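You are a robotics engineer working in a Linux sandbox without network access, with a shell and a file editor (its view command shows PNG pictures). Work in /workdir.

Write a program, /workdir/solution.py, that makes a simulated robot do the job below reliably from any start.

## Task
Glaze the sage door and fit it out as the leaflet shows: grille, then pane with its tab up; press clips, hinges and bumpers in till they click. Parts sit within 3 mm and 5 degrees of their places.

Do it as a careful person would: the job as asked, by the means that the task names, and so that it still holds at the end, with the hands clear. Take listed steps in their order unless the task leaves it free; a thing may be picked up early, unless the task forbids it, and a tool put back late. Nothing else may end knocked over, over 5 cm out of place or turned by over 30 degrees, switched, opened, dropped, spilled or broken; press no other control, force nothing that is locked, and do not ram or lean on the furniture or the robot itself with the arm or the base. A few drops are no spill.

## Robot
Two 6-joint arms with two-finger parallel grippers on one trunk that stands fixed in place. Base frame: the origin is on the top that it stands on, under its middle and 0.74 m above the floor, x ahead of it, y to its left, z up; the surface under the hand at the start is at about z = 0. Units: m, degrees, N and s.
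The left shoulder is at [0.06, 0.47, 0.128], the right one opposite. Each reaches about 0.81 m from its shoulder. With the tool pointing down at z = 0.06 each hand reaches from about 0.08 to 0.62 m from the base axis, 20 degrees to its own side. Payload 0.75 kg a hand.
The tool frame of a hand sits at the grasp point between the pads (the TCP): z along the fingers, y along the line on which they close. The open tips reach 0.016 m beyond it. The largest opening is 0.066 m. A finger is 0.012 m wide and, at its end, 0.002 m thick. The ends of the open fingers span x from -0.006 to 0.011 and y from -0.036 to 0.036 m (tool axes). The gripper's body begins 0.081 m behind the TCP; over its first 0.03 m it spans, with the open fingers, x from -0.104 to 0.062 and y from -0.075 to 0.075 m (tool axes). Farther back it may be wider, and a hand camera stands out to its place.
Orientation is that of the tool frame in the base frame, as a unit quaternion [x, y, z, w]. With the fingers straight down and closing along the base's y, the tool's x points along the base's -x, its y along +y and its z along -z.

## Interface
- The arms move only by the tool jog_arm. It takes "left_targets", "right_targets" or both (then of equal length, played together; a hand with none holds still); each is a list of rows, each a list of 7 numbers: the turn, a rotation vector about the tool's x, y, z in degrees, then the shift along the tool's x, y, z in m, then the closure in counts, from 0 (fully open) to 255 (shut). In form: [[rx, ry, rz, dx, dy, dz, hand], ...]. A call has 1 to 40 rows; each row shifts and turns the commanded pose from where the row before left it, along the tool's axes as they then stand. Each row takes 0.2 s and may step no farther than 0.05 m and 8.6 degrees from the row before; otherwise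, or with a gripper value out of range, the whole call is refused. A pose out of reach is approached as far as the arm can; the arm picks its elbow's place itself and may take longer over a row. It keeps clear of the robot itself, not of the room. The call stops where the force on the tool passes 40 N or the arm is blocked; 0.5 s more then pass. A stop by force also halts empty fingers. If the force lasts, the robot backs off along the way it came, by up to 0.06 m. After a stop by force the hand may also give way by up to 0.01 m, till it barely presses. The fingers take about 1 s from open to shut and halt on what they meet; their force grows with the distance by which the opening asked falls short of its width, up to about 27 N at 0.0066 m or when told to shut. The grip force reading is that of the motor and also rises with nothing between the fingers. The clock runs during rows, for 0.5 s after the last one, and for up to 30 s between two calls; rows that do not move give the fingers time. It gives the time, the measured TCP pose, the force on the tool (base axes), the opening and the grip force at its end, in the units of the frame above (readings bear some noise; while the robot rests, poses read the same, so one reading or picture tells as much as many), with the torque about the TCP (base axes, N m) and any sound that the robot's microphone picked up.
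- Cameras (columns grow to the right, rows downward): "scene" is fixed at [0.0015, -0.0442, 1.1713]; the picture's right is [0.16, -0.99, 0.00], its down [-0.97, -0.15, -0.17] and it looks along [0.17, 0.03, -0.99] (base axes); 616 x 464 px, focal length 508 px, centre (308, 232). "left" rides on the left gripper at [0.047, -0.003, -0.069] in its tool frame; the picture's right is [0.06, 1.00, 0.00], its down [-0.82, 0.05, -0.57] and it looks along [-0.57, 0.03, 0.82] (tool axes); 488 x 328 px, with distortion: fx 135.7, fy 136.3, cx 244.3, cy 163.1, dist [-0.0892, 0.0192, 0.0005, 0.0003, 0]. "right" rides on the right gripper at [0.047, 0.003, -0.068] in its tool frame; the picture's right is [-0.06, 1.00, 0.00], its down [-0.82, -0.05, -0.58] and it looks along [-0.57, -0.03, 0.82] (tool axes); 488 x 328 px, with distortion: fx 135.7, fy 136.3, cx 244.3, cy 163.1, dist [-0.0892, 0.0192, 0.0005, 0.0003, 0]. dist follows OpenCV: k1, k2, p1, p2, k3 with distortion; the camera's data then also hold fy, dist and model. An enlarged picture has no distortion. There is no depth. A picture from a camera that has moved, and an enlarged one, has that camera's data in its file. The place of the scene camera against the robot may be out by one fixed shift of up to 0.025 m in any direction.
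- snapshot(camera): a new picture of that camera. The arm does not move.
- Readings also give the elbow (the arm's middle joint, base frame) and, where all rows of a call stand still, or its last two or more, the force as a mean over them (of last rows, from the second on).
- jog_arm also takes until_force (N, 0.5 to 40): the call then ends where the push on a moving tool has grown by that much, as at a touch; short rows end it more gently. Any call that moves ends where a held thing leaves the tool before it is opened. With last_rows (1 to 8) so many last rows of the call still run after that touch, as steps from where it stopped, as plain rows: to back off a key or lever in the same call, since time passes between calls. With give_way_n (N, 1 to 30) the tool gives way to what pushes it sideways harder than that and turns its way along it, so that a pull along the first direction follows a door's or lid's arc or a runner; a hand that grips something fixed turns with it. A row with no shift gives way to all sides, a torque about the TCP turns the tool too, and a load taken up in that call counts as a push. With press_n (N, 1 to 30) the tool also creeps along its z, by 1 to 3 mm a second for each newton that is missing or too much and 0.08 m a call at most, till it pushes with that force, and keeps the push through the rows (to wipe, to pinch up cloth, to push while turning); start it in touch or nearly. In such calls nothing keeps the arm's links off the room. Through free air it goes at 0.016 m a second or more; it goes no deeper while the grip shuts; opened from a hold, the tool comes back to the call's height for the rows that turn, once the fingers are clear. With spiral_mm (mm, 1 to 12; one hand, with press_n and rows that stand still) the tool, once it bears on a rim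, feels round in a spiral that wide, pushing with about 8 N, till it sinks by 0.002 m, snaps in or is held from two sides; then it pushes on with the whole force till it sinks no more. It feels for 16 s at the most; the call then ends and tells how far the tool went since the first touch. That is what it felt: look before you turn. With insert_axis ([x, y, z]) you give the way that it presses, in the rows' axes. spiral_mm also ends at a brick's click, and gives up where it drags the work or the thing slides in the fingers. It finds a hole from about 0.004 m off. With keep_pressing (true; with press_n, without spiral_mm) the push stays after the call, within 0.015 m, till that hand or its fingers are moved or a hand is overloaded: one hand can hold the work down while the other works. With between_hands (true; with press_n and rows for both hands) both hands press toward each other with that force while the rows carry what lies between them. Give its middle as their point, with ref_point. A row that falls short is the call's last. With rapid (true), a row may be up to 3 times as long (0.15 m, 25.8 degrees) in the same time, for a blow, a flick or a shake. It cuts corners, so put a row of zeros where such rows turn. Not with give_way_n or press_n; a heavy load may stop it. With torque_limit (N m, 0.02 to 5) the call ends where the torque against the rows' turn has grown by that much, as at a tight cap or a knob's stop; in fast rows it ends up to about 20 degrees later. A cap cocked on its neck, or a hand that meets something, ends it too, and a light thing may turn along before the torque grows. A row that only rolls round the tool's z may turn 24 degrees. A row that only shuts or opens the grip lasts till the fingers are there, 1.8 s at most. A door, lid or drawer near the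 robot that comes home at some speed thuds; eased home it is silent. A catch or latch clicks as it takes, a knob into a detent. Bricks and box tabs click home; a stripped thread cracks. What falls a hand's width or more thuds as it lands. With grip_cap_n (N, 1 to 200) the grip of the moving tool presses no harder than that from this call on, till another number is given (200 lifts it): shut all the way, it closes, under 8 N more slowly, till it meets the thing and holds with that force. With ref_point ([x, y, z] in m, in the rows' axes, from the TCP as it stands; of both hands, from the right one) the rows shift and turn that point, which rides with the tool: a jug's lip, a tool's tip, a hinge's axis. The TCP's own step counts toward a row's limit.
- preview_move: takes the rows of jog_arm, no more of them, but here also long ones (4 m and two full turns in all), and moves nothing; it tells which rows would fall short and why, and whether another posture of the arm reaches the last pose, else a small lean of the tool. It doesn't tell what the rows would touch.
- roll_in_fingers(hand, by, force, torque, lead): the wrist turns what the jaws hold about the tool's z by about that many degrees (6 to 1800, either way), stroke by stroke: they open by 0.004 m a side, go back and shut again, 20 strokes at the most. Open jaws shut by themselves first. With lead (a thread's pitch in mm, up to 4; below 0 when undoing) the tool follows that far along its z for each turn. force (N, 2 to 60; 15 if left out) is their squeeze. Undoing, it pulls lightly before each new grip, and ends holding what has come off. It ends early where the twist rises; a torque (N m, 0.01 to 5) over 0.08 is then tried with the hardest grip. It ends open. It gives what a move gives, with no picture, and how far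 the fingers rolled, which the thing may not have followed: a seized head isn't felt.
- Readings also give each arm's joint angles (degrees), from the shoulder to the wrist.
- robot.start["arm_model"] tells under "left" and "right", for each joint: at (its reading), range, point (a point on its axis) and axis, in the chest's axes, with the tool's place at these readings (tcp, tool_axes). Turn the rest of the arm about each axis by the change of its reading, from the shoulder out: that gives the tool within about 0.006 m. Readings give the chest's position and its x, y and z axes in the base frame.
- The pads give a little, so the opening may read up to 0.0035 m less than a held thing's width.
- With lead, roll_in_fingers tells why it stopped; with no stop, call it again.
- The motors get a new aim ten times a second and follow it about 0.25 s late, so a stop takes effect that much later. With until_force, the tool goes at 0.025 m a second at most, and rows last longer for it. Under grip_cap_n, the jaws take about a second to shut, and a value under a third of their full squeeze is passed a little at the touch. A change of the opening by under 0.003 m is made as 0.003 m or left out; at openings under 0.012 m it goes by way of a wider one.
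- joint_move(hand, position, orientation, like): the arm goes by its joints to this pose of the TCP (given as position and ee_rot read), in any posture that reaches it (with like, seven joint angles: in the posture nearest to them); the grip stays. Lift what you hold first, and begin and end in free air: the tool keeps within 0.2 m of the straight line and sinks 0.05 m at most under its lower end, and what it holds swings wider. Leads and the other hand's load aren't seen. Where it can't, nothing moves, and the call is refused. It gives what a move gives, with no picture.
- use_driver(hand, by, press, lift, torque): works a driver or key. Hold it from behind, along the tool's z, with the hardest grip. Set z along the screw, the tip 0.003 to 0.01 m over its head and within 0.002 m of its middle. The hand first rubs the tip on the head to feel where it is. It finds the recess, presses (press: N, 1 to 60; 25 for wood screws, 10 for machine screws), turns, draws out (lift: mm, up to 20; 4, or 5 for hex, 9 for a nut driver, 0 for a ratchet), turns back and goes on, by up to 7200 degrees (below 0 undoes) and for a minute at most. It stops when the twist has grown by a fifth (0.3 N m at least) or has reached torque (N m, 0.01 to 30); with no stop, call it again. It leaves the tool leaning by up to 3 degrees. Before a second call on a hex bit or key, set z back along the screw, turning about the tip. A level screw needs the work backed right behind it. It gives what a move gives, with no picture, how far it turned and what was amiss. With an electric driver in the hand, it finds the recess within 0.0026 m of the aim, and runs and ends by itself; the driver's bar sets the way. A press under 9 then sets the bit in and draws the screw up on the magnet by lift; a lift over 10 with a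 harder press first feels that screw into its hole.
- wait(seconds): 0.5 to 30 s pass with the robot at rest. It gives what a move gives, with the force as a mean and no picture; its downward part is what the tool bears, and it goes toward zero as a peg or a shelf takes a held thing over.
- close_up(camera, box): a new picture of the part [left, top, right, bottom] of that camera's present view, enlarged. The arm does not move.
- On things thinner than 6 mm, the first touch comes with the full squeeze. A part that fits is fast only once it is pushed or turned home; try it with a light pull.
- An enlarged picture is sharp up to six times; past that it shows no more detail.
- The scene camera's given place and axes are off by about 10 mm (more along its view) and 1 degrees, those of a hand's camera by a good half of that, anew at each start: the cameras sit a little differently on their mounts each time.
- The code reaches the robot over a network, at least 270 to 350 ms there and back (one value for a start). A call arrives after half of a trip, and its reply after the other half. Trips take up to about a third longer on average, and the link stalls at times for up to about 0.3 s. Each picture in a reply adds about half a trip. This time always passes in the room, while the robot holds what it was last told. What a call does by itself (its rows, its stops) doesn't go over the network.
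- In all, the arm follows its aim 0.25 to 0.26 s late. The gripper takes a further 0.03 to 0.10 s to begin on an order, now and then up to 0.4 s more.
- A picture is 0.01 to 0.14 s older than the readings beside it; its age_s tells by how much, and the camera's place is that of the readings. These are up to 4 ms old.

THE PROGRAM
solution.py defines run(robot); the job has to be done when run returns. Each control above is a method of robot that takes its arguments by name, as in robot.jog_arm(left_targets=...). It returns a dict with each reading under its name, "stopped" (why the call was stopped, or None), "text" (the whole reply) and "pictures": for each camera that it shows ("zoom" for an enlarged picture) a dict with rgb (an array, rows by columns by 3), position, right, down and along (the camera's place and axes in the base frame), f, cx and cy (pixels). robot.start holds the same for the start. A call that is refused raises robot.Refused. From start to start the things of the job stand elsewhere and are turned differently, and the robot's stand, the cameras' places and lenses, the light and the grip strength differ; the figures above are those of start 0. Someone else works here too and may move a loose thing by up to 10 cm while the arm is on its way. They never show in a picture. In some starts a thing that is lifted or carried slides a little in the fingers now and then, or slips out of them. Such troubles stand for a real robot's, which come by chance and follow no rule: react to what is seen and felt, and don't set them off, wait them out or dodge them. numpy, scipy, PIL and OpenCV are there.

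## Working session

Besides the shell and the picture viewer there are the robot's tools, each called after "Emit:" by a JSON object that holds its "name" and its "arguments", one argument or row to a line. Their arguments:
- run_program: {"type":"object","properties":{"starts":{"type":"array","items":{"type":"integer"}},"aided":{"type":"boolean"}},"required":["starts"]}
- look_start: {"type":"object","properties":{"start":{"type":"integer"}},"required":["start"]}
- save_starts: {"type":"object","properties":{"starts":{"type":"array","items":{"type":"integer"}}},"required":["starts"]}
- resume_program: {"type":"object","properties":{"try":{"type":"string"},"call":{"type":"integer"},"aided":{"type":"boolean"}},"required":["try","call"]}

Start 0 reads:
time: 0.0
left_position: [0.2865, 0.0289, 0.2428]
left_ee_rot: [0.003, 1.0, 0.007, -0.003]
left_ft_force: [-0.1, 0.0, 0.4]
left_moment: [0.02, 0.02, 0.03]
left_width: 0.0659
left_grasp_force: 0.1
left_joint angles: [62.8, 33.6, 0.0, 37.5, 0.0, 109.9, 62.4]
left_elbow: [0.1581, 0.278, 0.345]
right_position: [0.3593, -0.3044, 0.2444]
right_ee_rot: [-0.002, 1.0, -0.003, -0.006]
right_ft_force: [-0.6, 0.3, -0.1]
right_moment: [-0.03, 0.0, -0.02]
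right_width: 0.0659
right_grasp_force: 0.0
right_joint angles: [28.9, -2.8, 0.0, 90.3, 0.1, 93.3, 28.7]
right_elbow: [0.099, -0.448, 0.431]
chest position: [-0.0002, -0.0001, 0.1279]
chest axes: [[1.0, 0.0004, 0.0], [-0.0004, 1.0, 0.0], [0.0, 0.0, 1.0]]
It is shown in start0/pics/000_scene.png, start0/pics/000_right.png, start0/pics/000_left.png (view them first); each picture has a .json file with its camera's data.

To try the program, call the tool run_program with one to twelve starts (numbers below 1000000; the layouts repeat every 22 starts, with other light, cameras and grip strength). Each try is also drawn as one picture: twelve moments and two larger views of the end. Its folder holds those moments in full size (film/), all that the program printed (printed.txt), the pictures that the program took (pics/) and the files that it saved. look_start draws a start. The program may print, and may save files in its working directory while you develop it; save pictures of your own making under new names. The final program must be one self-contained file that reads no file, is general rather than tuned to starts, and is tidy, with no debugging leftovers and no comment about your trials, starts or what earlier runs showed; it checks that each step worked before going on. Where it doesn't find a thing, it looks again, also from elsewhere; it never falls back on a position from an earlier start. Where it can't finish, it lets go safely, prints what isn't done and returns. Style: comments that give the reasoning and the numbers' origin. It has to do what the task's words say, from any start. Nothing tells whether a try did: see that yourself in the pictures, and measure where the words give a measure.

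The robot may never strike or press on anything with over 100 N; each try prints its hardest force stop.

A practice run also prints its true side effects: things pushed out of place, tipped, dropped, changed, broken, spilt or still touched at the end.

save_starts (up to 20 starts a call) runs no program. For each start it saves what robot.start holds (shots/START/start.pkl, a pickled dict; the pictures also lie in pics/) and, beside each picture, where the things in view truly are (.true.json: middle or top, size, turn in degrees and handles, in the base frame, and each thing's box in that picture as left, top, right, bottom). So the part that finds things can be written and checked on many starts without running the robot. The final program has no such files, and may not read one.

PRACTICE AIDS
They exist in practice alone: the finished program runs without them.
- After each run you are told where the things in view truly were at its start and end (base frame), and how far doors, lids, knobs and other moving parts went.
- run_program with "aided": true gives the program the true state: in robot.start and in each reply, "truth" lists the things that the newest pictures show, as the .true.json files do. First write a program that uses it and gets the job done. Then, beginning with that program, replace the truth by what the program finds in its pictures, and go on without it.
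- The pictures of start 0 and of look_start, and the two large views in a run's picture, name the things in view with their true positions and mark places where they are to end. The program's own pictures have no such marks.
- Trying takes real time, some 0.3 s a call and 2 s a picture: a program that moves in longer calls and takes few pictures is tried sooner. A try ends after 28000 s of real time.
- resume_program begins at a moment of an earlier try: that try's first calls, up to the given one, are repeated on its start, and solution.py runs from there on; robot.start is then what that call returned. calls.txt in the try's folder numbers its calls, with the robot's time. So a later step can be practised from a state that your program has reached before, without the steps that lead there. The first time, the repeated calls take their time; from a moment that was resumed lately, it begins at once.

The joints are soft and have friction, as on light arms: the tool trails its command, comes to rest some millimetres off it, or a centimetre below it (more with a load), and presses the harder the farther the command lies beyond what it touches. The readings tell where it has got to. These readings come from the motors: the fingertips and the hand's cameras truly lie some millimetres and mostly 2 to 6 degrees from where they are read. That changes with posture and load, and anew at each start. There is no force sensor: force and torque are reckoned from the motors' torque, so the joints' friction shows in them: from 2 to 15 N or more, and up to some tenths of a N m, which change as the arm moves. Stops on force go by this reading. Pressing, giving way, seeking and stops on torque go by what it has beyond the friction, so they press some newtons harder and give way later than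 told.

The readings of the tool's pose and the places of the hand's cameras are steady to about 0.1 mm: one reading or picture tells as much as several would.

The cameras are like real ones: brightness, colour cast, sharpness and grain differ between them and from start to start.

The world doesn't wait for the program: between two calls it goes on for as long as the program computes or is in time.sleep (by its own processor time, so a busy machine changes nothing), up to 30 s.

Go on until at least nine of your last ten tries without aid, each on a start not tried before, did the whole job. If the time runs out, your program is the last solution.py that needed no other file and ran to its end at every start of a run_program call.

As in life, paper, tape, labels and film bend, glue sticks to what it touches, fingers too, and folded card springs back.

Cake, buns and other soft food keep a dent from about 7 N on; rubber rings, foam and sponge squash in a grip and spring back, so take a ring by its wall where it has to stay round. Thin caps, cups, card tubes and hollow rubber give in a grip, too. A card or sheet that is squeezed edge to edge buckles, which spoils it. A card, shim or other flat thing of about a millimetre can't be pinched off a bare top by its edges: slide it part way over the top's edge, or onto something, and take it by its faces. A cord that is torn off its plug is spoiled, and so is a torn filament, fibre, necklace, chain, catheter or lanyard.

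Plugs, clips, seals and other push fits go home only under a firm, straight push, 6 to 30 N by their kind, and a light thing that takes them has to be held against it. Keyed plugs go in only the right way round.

```bash
cd /workdir; ls -laR . | head -50; cat start0/pics/*.json; nproc; free -g; python3 -V
```

```text
.:
total 16
drwxr-xr-x  4 agent agent 4096 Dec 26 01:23 .
drwxr-xr-x 22 root  root  4096 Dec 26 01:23 ..
drwxr-xr-x  2 agent agent 4096 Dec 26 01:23 pics
drwxr-xr-x  3 agent agent 4096 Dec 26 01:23 start0

./pics:
total 8
drwxr-xr-x 2 agent agent 4096 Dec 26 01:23 .
drwxr-xr-x 4 agent agent 4096 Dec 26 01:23 ..

./start0:
total 12
drwxr-xr-x 3 agent agent 4096 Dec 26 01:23 .
drwxr-xr-x 4 agent agent 4096 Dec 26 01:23 ..
drwxr-xr-x 2 agent agent 4096 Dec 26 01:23 pics

./start0/pics:
total 932
drwxr-xr-x 2 agent agent   4096 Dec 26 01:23 .
drwxr-xr-x 3 agent agent   4096 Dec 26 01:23 ..
-rw-r--r-- 1 agent agent    275 Jan  1  1970 000_left.json
-rw-r--r-- 1 agent agent 217555 Jan  1  1970 000_left.png
-rw-r--r-- 1 agent agent    279 Jan  1  1970 000_right.json
-rw-r--r-- 1 agent agent 265299 Jan  1  1970 000_right.png
-rw-r--r-- 1 agent agent    196 Jan  1  1970 000_scene.json
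-rw-r--r-- 1 agent agent 444991 Jan  1  1970 000_scene.png
{"position": [0.2401, 0.0252, 0.3114], "right": [-0.0539, 0.9984, 0.0148], "down": [0.8216, 0.036, 0.5689], "along": [0.5675, 0.0429, -0.8223], "f": 135.7, "cx": 244.3, "cy": 163.1, "fy": 136.3, "dist": [-0.0892, 0.0192, 0.0005, 0.0003, 0], "model": "radial", "age_s": 0.045}{"position": [0.3128, -0.3023, 0.3134], "right": [0.0557, 0.9984, -0.0059], "down": [0.8237, -0.0426, 0.5654], "along": [0.5643, -0.0364, -0.8248], "f": 135.7, "cx": 244.3, "cy": 163.1, "fy": 136.3, "dist": [-0.0892, 0.0192, 0.0005, 0.0003, 0], "model": "radial", "age_s": 0.054}{"position": [0.0015, -0.0442, 1.1713], "right": [0.1573, -0.9875, 0.0], "down": [-0.973, -0.155, -0.1708], "along": [0.1687, 0.0269, -0.9853], "f": 507.6, "cx": 308.0, "cy": 232.0, "age_s": 0.03}2
               total        used        free      shared  buff/cache   available
Mem:               3           0           3           0           0           3
Swap:              0           0           0
Python 3.13.15
```

View /workdir/start0/pics/000_scene.png

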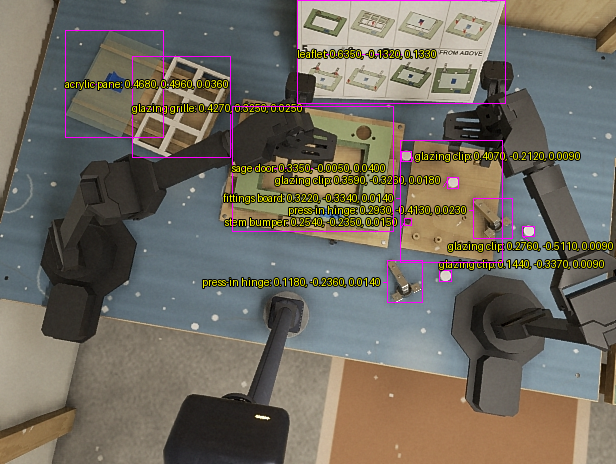

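View /workdir/start0/pics/000_left.png

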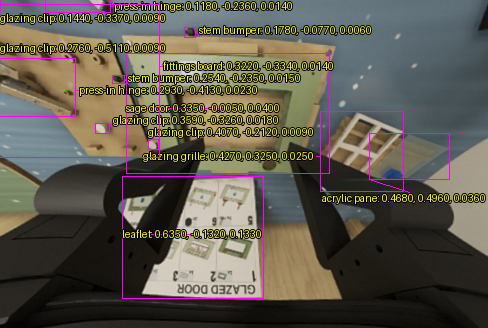

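View /workdir/start0/pics/000_right.png

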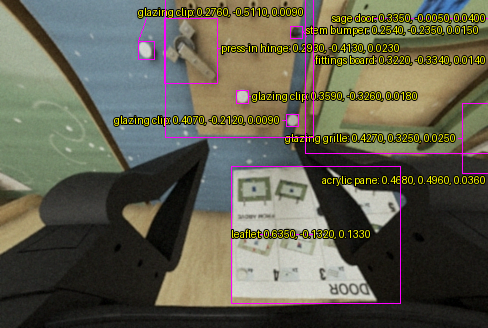

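Emit:
{"name": "save_starts", "arguments": {
  "starts": [0,1,2,3,4,5,6,7,8,9,10]
}}

```text
shots/0: start.pkl, pics/000_scene.true.json, pics/000_right.true.json, pics/000_left.true.json
shots/1: start.pkl, pics/000_scene.true.json, pics/000_right.true.json, pics/000_left.true.json
shots/2: start.pkl, pics/000_scene.true.json, pics/000_right.true.json, pics/000_left.true.json
shots/3: start.pkl, pics/000_scene.true.json, pics/000_right.true.json, pics/000_left.true.json
shots/4: start.pkl, pics/000_scene.true.json, pics/000_right.true.json, pics/000_left.true.json
shots/5: start.pkl, pics/000_scene.true.json, pics/000_right.true.json, pics/000_left.true.json
shots/6: start.pkl, pics/000_scene.true.json, pics/000_right.true.json, pics/000_left.true.json
shots/7: start.pkl, pics/000_scene.true.json, pics/000_right.true.json, pics/000_left.true.json
shots/8: start.pkl, pics/000_scene.true.json, pics/000_right.true.json, pics/000_left.true.json
shots/9: start.pkl, pics/000_scene.true.json, pics/000_right.true.json, pics/000_left.true.json
shots/10: start.pkl, pics/000_scene.true.json, pics/000_right.true.json, pics/000_left.true.json
```

Emit:
{"name": "look_start", "arguments": {
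  "start": 1
}}

```text
time: 0.0
left_position: [0.2887, 0.0126, 0.2425]
left_ee_rot: [0.003, 1.0, 0.008, -0.004]
left_ft_force: [-0.6, -0.2, -0.5]
left_moment: [-0.01, -0.02, 0.0]
left_width: 0.0659
left_grasp_force: 0.0
left_joint angles: [63.4, 41.8, 0.0, 22.5, 0.0, 116.7, 63.1]
left_elbow: [0.169, 0.251, 0.312]
right_position: [0.3664, -0.4031, 0.2685]
right_ee_rot: [0.0, 1.0, -0.002, -0.006]
right_ft_force: [0.4, 0.1, -0.9]
right_moment: [0.03, -0.03, 0.05]
right_width: 0.0659
right_grasp_force: 0.1
right_joint angles: [12.4, -7.8, 0.0, 91.1, -0.1, 97.5, 12.3]
right_elbow: [0.0779, -0.466, 0.433]
chest position: [0.0001, -0.0001, 0.1278]
chest axes: [[1.0, 0.0, 0.0], [0.0, 1.0, 0.0], [0.0, 0.0, 1.0]]
pictures: runs/002_start1/pics/000_scene.png, runs/002_start1/pics/000_right.png, runs/002_start1/pics/000_left.png
```

Emit:
{"name": "save_starts", "arguments": {
  "starts": [11,12,13,14,15,16,17,18,19,20,21]
}}

```text
shots/11: start.pkl, pics/000_scene.true.json, pics/000_right.true.json, pics/000_left.true.json
shots/12: start.pkl, pics/000_scene.true.json, pics/000_right.true.json, pics/000_left.true.json
shots/13: start.pkl, pics/000_scene.true.json, pics/000_right.true.json, pics/000_left.true.json
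shots/14: start.pkl, pics/000_scene.true.json, pics/000_right.true.json, pics/000_left.true.json
shots/15: start.pkl, pics/000_scene.true.json, pics/000_right.true.json, pics/000_left.true.json
shots/16: start.pkl, pics/000_scene.true.json, pics/000_right.true.json, pics/000_left.true.json
shots/17: start.pkl, pics/000_scene.true.json, pics/000_right.true.json, pics/000_left.true.json
shots/18: start.pkl, pics/000_scene.true.json, pics/000_right.true.json, pics/000_left.true.json
shots/19: start.pkl, pics/000_scene.true.json, pics/000_right.true.json, pics/000_left.true.json
shots/20: start.pkl, pics/000_scene.true.json, pics/000_right.true.json, pics/000_left.true.json
shots/21: start.pkl, pics/000_scene.true.json, pics/000_right.true.json, pics/000_left.true.json
```

```bash
cd /workdir; ls -R shots/0; python3 -c "
import pickle,json
d=pickle.load(open('shots/0/start.pkl','rb'))
for k,v in d.items():
    if k=='pictures':
        for c,p in v.items(): print(c,{a:(b if a!='rgb' else b.shape) for a,b in p.items()})
    else: print(k,v)
"; cat shots/0/pics/000_scene.true.json
```

```text
shots/0:
pics
start.pkl

shots/0/pics:
000_left.json
000_left.png
000_left.true.json
000_right.json
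000_right.png
000_right.true.json
000_scene.json
000_scene.png
000_scene.true.json
stopped None
text time: 0.0
left_position: [0.2865, 0.0289, 0.2428]
left_ee_rot: [0.003, 1.0, 0.007, -0.003]
left_ft_force: [-0.1, 0.0, 0.4]
left_moment: [0.02, 0.02, 0.03]
left_width: 0.0659
left_grasp_force: 0.1
left_joint angles: [62.8, 33.6, 0.0, 37.5, 0.0, 109.9, 62.4]
left_elbow: [0.1581, 0.278, 0.345]
right_position: [0.3593, -0.3044, 0.2444]
right_ee_rot: [-0.002, 1.0, -0.003, -0.006]
right_ft_force: [-0.6, 0.3, -0.1]
right_moment: [-0.03, 0.0, -0.02]
right_width: 0.0659
right_grasp_force: 0.0
right_joint angles: [28.9, -2.8, 0.0, 90.3, 0.1, 93.3, 28.7]
right_elbow: [0.099, -0.448, 0.431]
chest position: [-0.0002, -0.0001, 0.1279]
chest axes: [[1.0, 0.0004, 0.0], [-0.0004, 1.0, 0.0], [0.0, 0.0, 1.0]]
time 0.0
left_position [0.2865, 0.0289, 0.2428]
left_ee_rot [0.003, 1.0, 0.007, -0.003]
left_ft_force [-0.1, 0.0, 0.4]
left_moment [0.02, 0.02, 0.03]
left_width 0.0659
left_grasp_force 0.1
left_joint angles [62.8, 33.6, 0.0, 37.5, 0.0, 109.9, 62.4]
left_elbow [0.1581, 0.278, 0.345]
right_position [0.3593, -0.3044, 0.2444]
right_ee_rot [-0.002, 1.0, -0.003, -0.006]
right_ft_force [-0.6, 0.3, -0.1]
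right_moment [-0.03, 0.0, -0.02]
right_width 0.0659
right_grasp_force 0.0
right_joint angles [28.9, -2.8, 0.0, 90.3, 0.1, 93.3, 28.7]
right_elbow [0.099, -0.448, 0.431]
chest position [-0.0002, -0.0001, 0.1279]
chest axes [[1.0, 0.0004, 0.0], [-0.0004, 1.0, 0.0], [0.0, 0.0, 1.0]]
scene {'position': array([ 0.0015, -0.0442,  1.1713]), 'right': array([ 0.1573, -0.9875,  0.    ]), 'down': array([-0.973 , -0.155 , -0.1708]), 'along': array([ 0.1687,  0.0269, -0.9853]), 'f': 507.6, 'cx': 308.0, 'cy': 232.0, 'age_s': 0.03, 'rgb': (464, 616, 3)}
right {'position': array([ 0.3128, -0.3023,  0.3134]), 'right': array([ 0.0557,  0.9984, -0.0059]), 'down': array([ 0.8237, -0.0426,  0.5654]), 'along': array([ 0.5643, -0.0364, -0.8248]), 'f': 135.7, 'cx': 244.3, 'cy': 163.1, 'fy': 136.3, 'dist': array([-0.0892,  0.0192,  0.0005,  0.0003,  0.    ]), 'model': 'radial', 'age_s': 0.054, 'rgb': (328, 488, 3)}
left {'position': array([0.2401, 0.0252, 0.3114]), 'right': array([-0.0539,  0.9984,  0.0148]), 'down': array([0.8216, 0.036 , 0.5689]), 'along': array([ 0.5675,  0.0429, -0.8223]), 'f': 135.7, 'cx': 244.3, 'cy': 163.1, 'fy': 136.3, 'dist': array([-0.0892,  0.0192,  0.0005,  0.0003,  0.    ]), 'model': 'radial', 'age_s': 0.045, 'rgb': (328, 488, 3)}
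arm_model {'left': {'at': [62.82, 33.58, 0.0, 37.5, 0.04, 109.9, 62.42], 'range': [[-175.0, 175.0], [-104.0, 70.0], [0.0, 0.0], [2.0, 178.0], [-175.0, 175.0], [-105.0, 126.0], [-175.0, 175.0]], 'point': [[0.06, 0.47, -0.048], [0.06, 0.47, 0.0], [0.06, 0.47, 0.0], [0.1585, 0.2783, 0.217], [0.2449, 0.11, 0.2819], [0.2881, 0.0258, 0.3143], [0.2872, 0.0274, 0.2096]], 'axis': [[0.0, 0.0, -1.0], [0.8896, 0.4568, 0.0], [0.0, 0.0, 0.0], [0.8896, 0.4568, 0.0], [-0.4322, 0.8415, -0.3242], [0.8897, 0.4566, -0.0007], [0.0084, -0.0149, 0.9999]], 'slides': [False, False, False, False, False, False, False], 'tcp': [0.2865, 0.0288, 0.1146], 'tool_axes': [[-1.0, 0.0063, 0.0077], [0.0064, 0.9999, 0.0148], [-0.0077, 0.0149, -0.9999]]}, 'right': {'at': [28.92, -2.82, 0.0, 90.25, 0.09, 93.32, 28.67], 'range': [[-175.0, 175.0], [-104.0, 70.0], [0.0, 0.0], [2.0, 178.0], [-175.0, 175.0], [-105.0, 126.0], [-175.0, 175.0]], 'point': [[0.06, -0.47, -0.048], [0.06, -0.47, 0.0], [0.06, -0.47, 0.0], [0.0992, -0.4484, 0.3026], [0.274, -0.3517, 0.3115], [0.3615, -0.3034, 0.316], [0.3602, -0.304, 0.2113]], 'axis': [[0.0, 0.0, 1.0], [-0.4836, 0.8753, 0.0], [0.0, 0.0, 0.0], [-0.4836, 0.8753, 0.0], [0.8744, 0.4831, 0.0447], [-0.4837, 0.8753, 0.0016], [-0.0124, -0.005, -0.9999]], 'slides': [False, False, False, False, False, False, False], 'tcp': [0.3591, -0.3044, 0.1163], 'tool_axes': [[-0.9999, -0.0037, 0.0116], [-0.0037, 1.0, -0.005], [-0.0116, -0.005, -0.9999]]}}
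{"time_s": 0.0, "things": [{"name": "glazing grille", "centre": [0.427, 0.325, 0.025], "size": [0.234, 0.144, 0.008], "yaw": -13.0, "tilt": 0, "foot_top_z": [0.021, 0.029], "box": [132, 56, 230, 157]}, {"name": "acrylic pane", "centre": [0.468, 0.496, 0.036], "size": [0.234, 0.144, 0.03], "yaw": -13.0, "tilt": 0, "foot_top_z": [0.021, 0.051], "box": [65, 30, 163, 137]}, {"name": "glazing clip", "centre": [0.407, -0.212, 0.009], "size": [0.024, 0.024, 0.018], "yaw": -149.0, "tilt": 0, "foot_top_z": [0.0, 0.018], "box": [401, 151, 411, 161]}, {"name": "glazing clip", "centre": [0.359, -0.326, 0.018], "size": [0.024, 0.024, 0.018], "yaw": 125.0, "tilt": 0, "foot_top_z": [0.009, 0.027], "box": [447, 177, 458, 188]}, {"name": "glazing clip", "centre": [0.144, -0.337, 0.009], "size": [0.024, 0.024, 0.018], "yaw": -29.0, "tilt": 0, "foot_top_z": [0.0, 0.018], "box": [439, 270, 451, 281]}, {"name": "glazing clip", "centre": [0.276, -0.511, 0.009], "size": [0.024, 0.024, 0.018], "yaw": -132.0, "tilt": 0, "foot_top_z": [0.0, 0.018], "box": [522, 226, 534, 236]}, {"name": "press-in hinge", "centre": [0.118, -0.236, 0.014], "size": [0.066, 0.085, 0.035], "yaw": -55.0, "tilt": 21, "foot_top_z": [-0.018, 0.045], "box": [387, 260, 422, 302]}, {"name": "press-in hinge", "centre": [0.293, -0.413, 0.023], "size": [0.066, 0.085, 0.035], "yaw": -46.0, "tilt": 21, "foot_top_z": [-0.009, 0.054], "box": [473, 198, 512, 238]}, {"name": "stem bumper", "centre": [0.178, -0.077, 0.006], "size": [0.013, 0.013, 0.016], "yaw": 175.0, "tilt": 92, "foot_top_z": [-0.003, 0.015]}, {"name": "stem bumper", "centre": [0.254, -0.235, 0.015], "size": [0.013, 0.013, 0.016], "yaw": 175.0, "tilt": 92, "foot_top_z": [0.008, 0.023], "box": [404, 218, 411, 225]}, {"name": "sage door", "centre": [0.335, -0.005, 0.04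], "size": [0.33, 0.24, 0.02], "yaw": -90.0, "tilt": 0, "foot_top_z": [0.03, 0.05], "box": [232, 106, 393, 231]}, {"name": "fittings board", "centre": [0.322, -0.334, 0.014], "size": [0.21, 0.26, 0.028], "yaw": -90.0, "tilt": 0, "foot_top_z": [0.0, 0.028], "box": [400, 140, 502, 262]}, {"name": "leaflet", "centre": [0.635, -0.132, 0.133], "size": [0.42, 0.193, 0.265], "yaw": -83.0, "tilt": 0, "foot_top_z": [0.0, 0.265], "box": [297, 0, 505, 103]}]}
```

```bash
cd /workdir; mkdir -p tmp; python3 -c "
import pickle,json,cv2,numpy as np
ims=[]
for s in range(22):
    d=pickle.load(open(f'shots/{s}/start.pkl','rb'))
    im=d['pictures']['scene']['rgb'][:,:,::-1].copy()
    cv2.putText(im,str(s),(10,450),0,1,(0,0,255),2)
    ims.append(im)
ims+= [ims[0]*0]*2
for k in range(4):
    a=ims[k*6:k*6+6]
    cv2.imwrite(f'tmp/m{k}.png',np.vstack([np.hstack(a[:3]),np.hstack(a[3:])]))
for s in range(22):
    t=json.load(open(f'shots/{s}/pics/000_scene.true.json'))['things']
    print(s)
    for x in t: print('   ',x['name'],x['centre'],x['size'],x['yaw'],x['tilt'])
" > tmp/truth.txt; head -90 tmp/truth.txt
```

```text
0
    glazing grille [0.427, 0.325, 0.025] [0.234, 0.144, 0.008] -13.0 0
    acrylic pane [0.468, 0.496, 0.036] [0.234, 0.144, 0.03] -13.0 0
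    glazing clip [0.407, -0.212, 0.009] [0.024, 0.024, 0.018] -149.0 0
    glazing clip [0.359, -0.326, 0.018] [0.024, 0.024, 0.018] 125.0 0
    glazing clip [0.144, -0.337, 0.009] [0.024, 0.024, 0.018] -29.0 0
    glazing clip [0.276, -0.511, 0.009] [0.024, 0.024, 0.018] -132.0 0
    press-in hinge [0.118, -0.236, 0.014] [0.066, 0.085, 0.035] -55.0 21
    press-in hinge [0.293, -0.413, 0.023] [0.066, 0.085, 0.035] -46.0 21
    stem bumper [0.178, -0.077, 0.006] [0.013, 0.013, 0.016] 175.0 92
    stem bumper [0.254, -0.235, 0.015] [0.013, 0.013, 0.016] 175.0 92
    sage door [0.335, -0.005, 0.04] [0.33, 0.24, 0.02] -90.0 0
    fittings board [0.322, -0.334, 0.014] [0.21, 0.26, 0.028] -90.0 0
    leaflet [0.635, -0.132, 0.133] [0.42, 0.193, 0.265] -83.0 0
1
    glazing grille [0.349, 0.414, 0.025] [0.234, 0.144, 0.008] -6.0 0
    acrylic pane [0.367, 0.589, 0.036] [0.234, 0.144, 0.03] -6.0 0
    glazing clip [0.232, -0.252, 0.018] [0.024, 0.024, 0.018] 79.0 0
    glazing clip [0.132, 0.042, 0.009] [0.024, 0.024, 0.018] 65.0 0
    glazing clip [0.133, -0.333, 0.009] [0.024, 0.024, 0.018] -148.0 0
    glazing clip [0.364, -0.223, 0.018] [0.024, 0.024, 0.018] 61.0 0
    press-in hinge [0.439, -0.227, 0.023] [0.066, 0.085, 0.035] 160.0 21
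    press-in hinge [0.132, -0.064, 0.014] [0.066, 0.085, 0.035] 51.0 21
    stem bumper [0.302, -0.342, 0.015] [0.013, 0.013, 0.016] -27.0 92
    stem bumper [0.378, -0.383, 0.015] [0.013, 0.013, 0.016] -3.0 92
    sage door [0.335, 0.095, 0.04] [0.33, 0.24, 0.02] -90.0 0
    fittings board [0.359, -0.275, 0.014] [0.21, 0.26, 0.028] -104.0 0
    leaflet [0.642, 0.119, 0.133] [0.42, 0.193, 0.265] -85.0 0
2
    glazing grille [0.291, 0.311, 0.025] [0.234, 0.144, 0.008] -6.0 0
    acrylic pane [0.309, 0.486, 0.036] [0.234, 0.144, 0.03] -6.0 0
    glazing clip [0.263, -0.275, 0.018] [0.024, 0.024, 0.018] 104.0 0
    glazing clip [0.121, -0.058, 0.009] [0.024, 0.024, 0.018] 164.0 0
    glazing clip [0.462, -0.412, 0.009] [0.024, 0.024, 0.018] -5.0 0
    glazing clip [0.133, -0.285, 0.009] [0.024, 0.024, 0.018] -139.0 0
    press-in hinge [0.359, -0.274, 0.023] [0.066, 0.085, 0.035] 152.0 21
    press-in hinge [0.254, -0.408, 0.023] [0.066, 0.085, 0.035] -3.0 21
    stem bumper [0.368, 0.005, 0.018] [0.013, 0.013, 0.016] 40.0 92
    stem bumper [0.325, -0.502, 0.006] [0.013, 0.013, 0.016] -93.0 92
    sage door [0.335, -0.005, 0.04] [0.33, 0.24, 0.02] -90.0 0
    fittings board [0.315, -0.34, 0.014] [0.21, 0.26, 0.028] -90.0 0
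    leaflet [0.634, 0.054, 0.133] [0.42, 0.193, 0.265] -83.0 0
    glazing rest [0.3, 0.398, 0.011] [0.33, 0.2, 0.021] -96.0 0
3
    glazing grille [0.384, 0.417, 0.025] [0.234, 0.144, 0.008] 11.0 0
    acrylic pane [0.35, 0.59, 0.036] [0.234, 0.144, 0.03] 11.0 0
    glazing clip [0.203, -0.406, 0.009] [0.024, 0.024, 0.018] 45.0 0
    glazing clip [0.14, -0.248, 0.009] [0.024, 0.024, 0.018] -102.0 0
    glazing clip [0.357, -0.119, 0.009] [0.024, 0.024, 0.018] 51.0 180
    glazing clip [0.424, -0.265, 0.018] [0.024, 0.024, 0.018] 60.0 0
    press-in hinge [0.333, -0.319, 0.023] [0.066, 0.085, 0.035] -117.0 21
    press-in hinge [0.155, -0.157, 0.015] [0.066, 0.085, 0.035] 88.0 23
    stem bumper [0.534, -0.376, 0.006] [0.013, 0.013, 0.016] 17.0 92
    glazing rest [0.367, 0.503, 0.011] [0.33, 0.2, 0.021] -79.0 0
    fittings board [0.315, -0.24, 0.014] [0.21, 0.26, 0.028] -90.0 0
    leaflet [0.643, 0.154, 0.133] [0.42, 0.193, 0.265] -88.0 0
    sage door [0.335, 0.095, 0.04] [0.33, 0.24, 0.02] -90.0 0
4
    glazing grille [0.32, 0.485, 0.025] [0.234, 0.144, 0.008] -1.0 0
    acrylic pane [0.323, 0.661, 0.036] [0.234, 0.144, 0.03] -1.0 0
    glazing clip [0.078, -0.057, 0.009] [0.024, 0.024, 0.018] -137.0 0
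    glazing clip [0.084, -0.123, 0.009] [0.024, 0.024, 0.018] 170.0 0
    glazing clip [0.091, -0.228, 0.009] [0.024, 0.024, 0.018] -116.0 0
    glazing clip [0.18, -0.198, 0.018] [0.024, 0.024, 0.018] 108.0 0
    press-in hinge [0.217, -0.409, 0.014] [0.066, 0.085, 0.035] 134.0 21
    press-in hinge [0.466, -0.142, 0.014] [0.066, 0.085, 0.035] 6.0 21
    sage door [0.285, 0.145, 0.04] [0.33, 0.24, 0.02] -90.0 0
    fittings board [0.265, -0.19, 0.014] [0.21, 0.26, 0.028] -90.0 0
    leaflet [0.581, 0.19, 0.133] [0.42, 0.193, 0.265] -93.0 0
5
    glazing grille [0.355, 0.447, 0.025] [0.234, 0.144, 0.008] 25.0 0
    acrylic pane [0.28, 0.606, 0.036] [0.234, 0.144, 0.03] 25.0 0
    glazing clip [0.137, -0.048, 0.009] [0.024, 0.024, 0.018] 48.0 0
    glazing clip [0.133, -0.272, 0.009] [0.024, 0.024, 0.018] 83.0 0
    glazing clip [0.127, -0.317, 0.009] [0.024, 0.024, 0.018] 31.0 0
    glazing clip [0.117, -0.203, 0.009] [0.024, 0.024, 0.018] 65.0 0
    press-in hinge [0.468, -0.181, 0.015] [0.066, 0.085, 0.035] -141.0 25
    press-in hinge [0.258, -0.384, 0.016] [0.066, 0.085, 0.035] -86.0 29
    stem bumper [0.314, -0.351, 0.015] [0.013, 0.013, 0.016] 89.0 92
    stem bumper [0.103, -0.122, 0.006] [0.013, 0.013, 0.016] -162.0 92
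    sage door [0.335, 0.095, 0.04] [0.33, 0.24, 0.02] -90.0 0
    fittings board [0.318, -0.256, 0.014] [0.21, 0.26, 0.028] -84.0 0
    leaflet [0.642, -0.013, 0.133] [0.42, 0.193, 0.265] -88.0 0
6
    glazing grille [0.351, 0.322, 0.025] [0.234, 0.144, 0.008] 6.0 0
    acrylic pane [0.334, 0.497, 0.036] [0.234, 0.144, 0.03] 6.0 0
    glazing clip [0.353, -0.456, 0.009] [0.024, 0.024, 0.018] 113.0 0
    glazing clip [0.141, -0.339, 0.009] [0.024, 0.024, 0.018] 26.0 0
    glazing clip [0.3, -0.237, 0.018] [0.024, 0.024, 0.018] -14.0 0
    glazing clip [0.225, -0.479, 0.009] [0.024, 0.024, 0.018] -80.0 0
```

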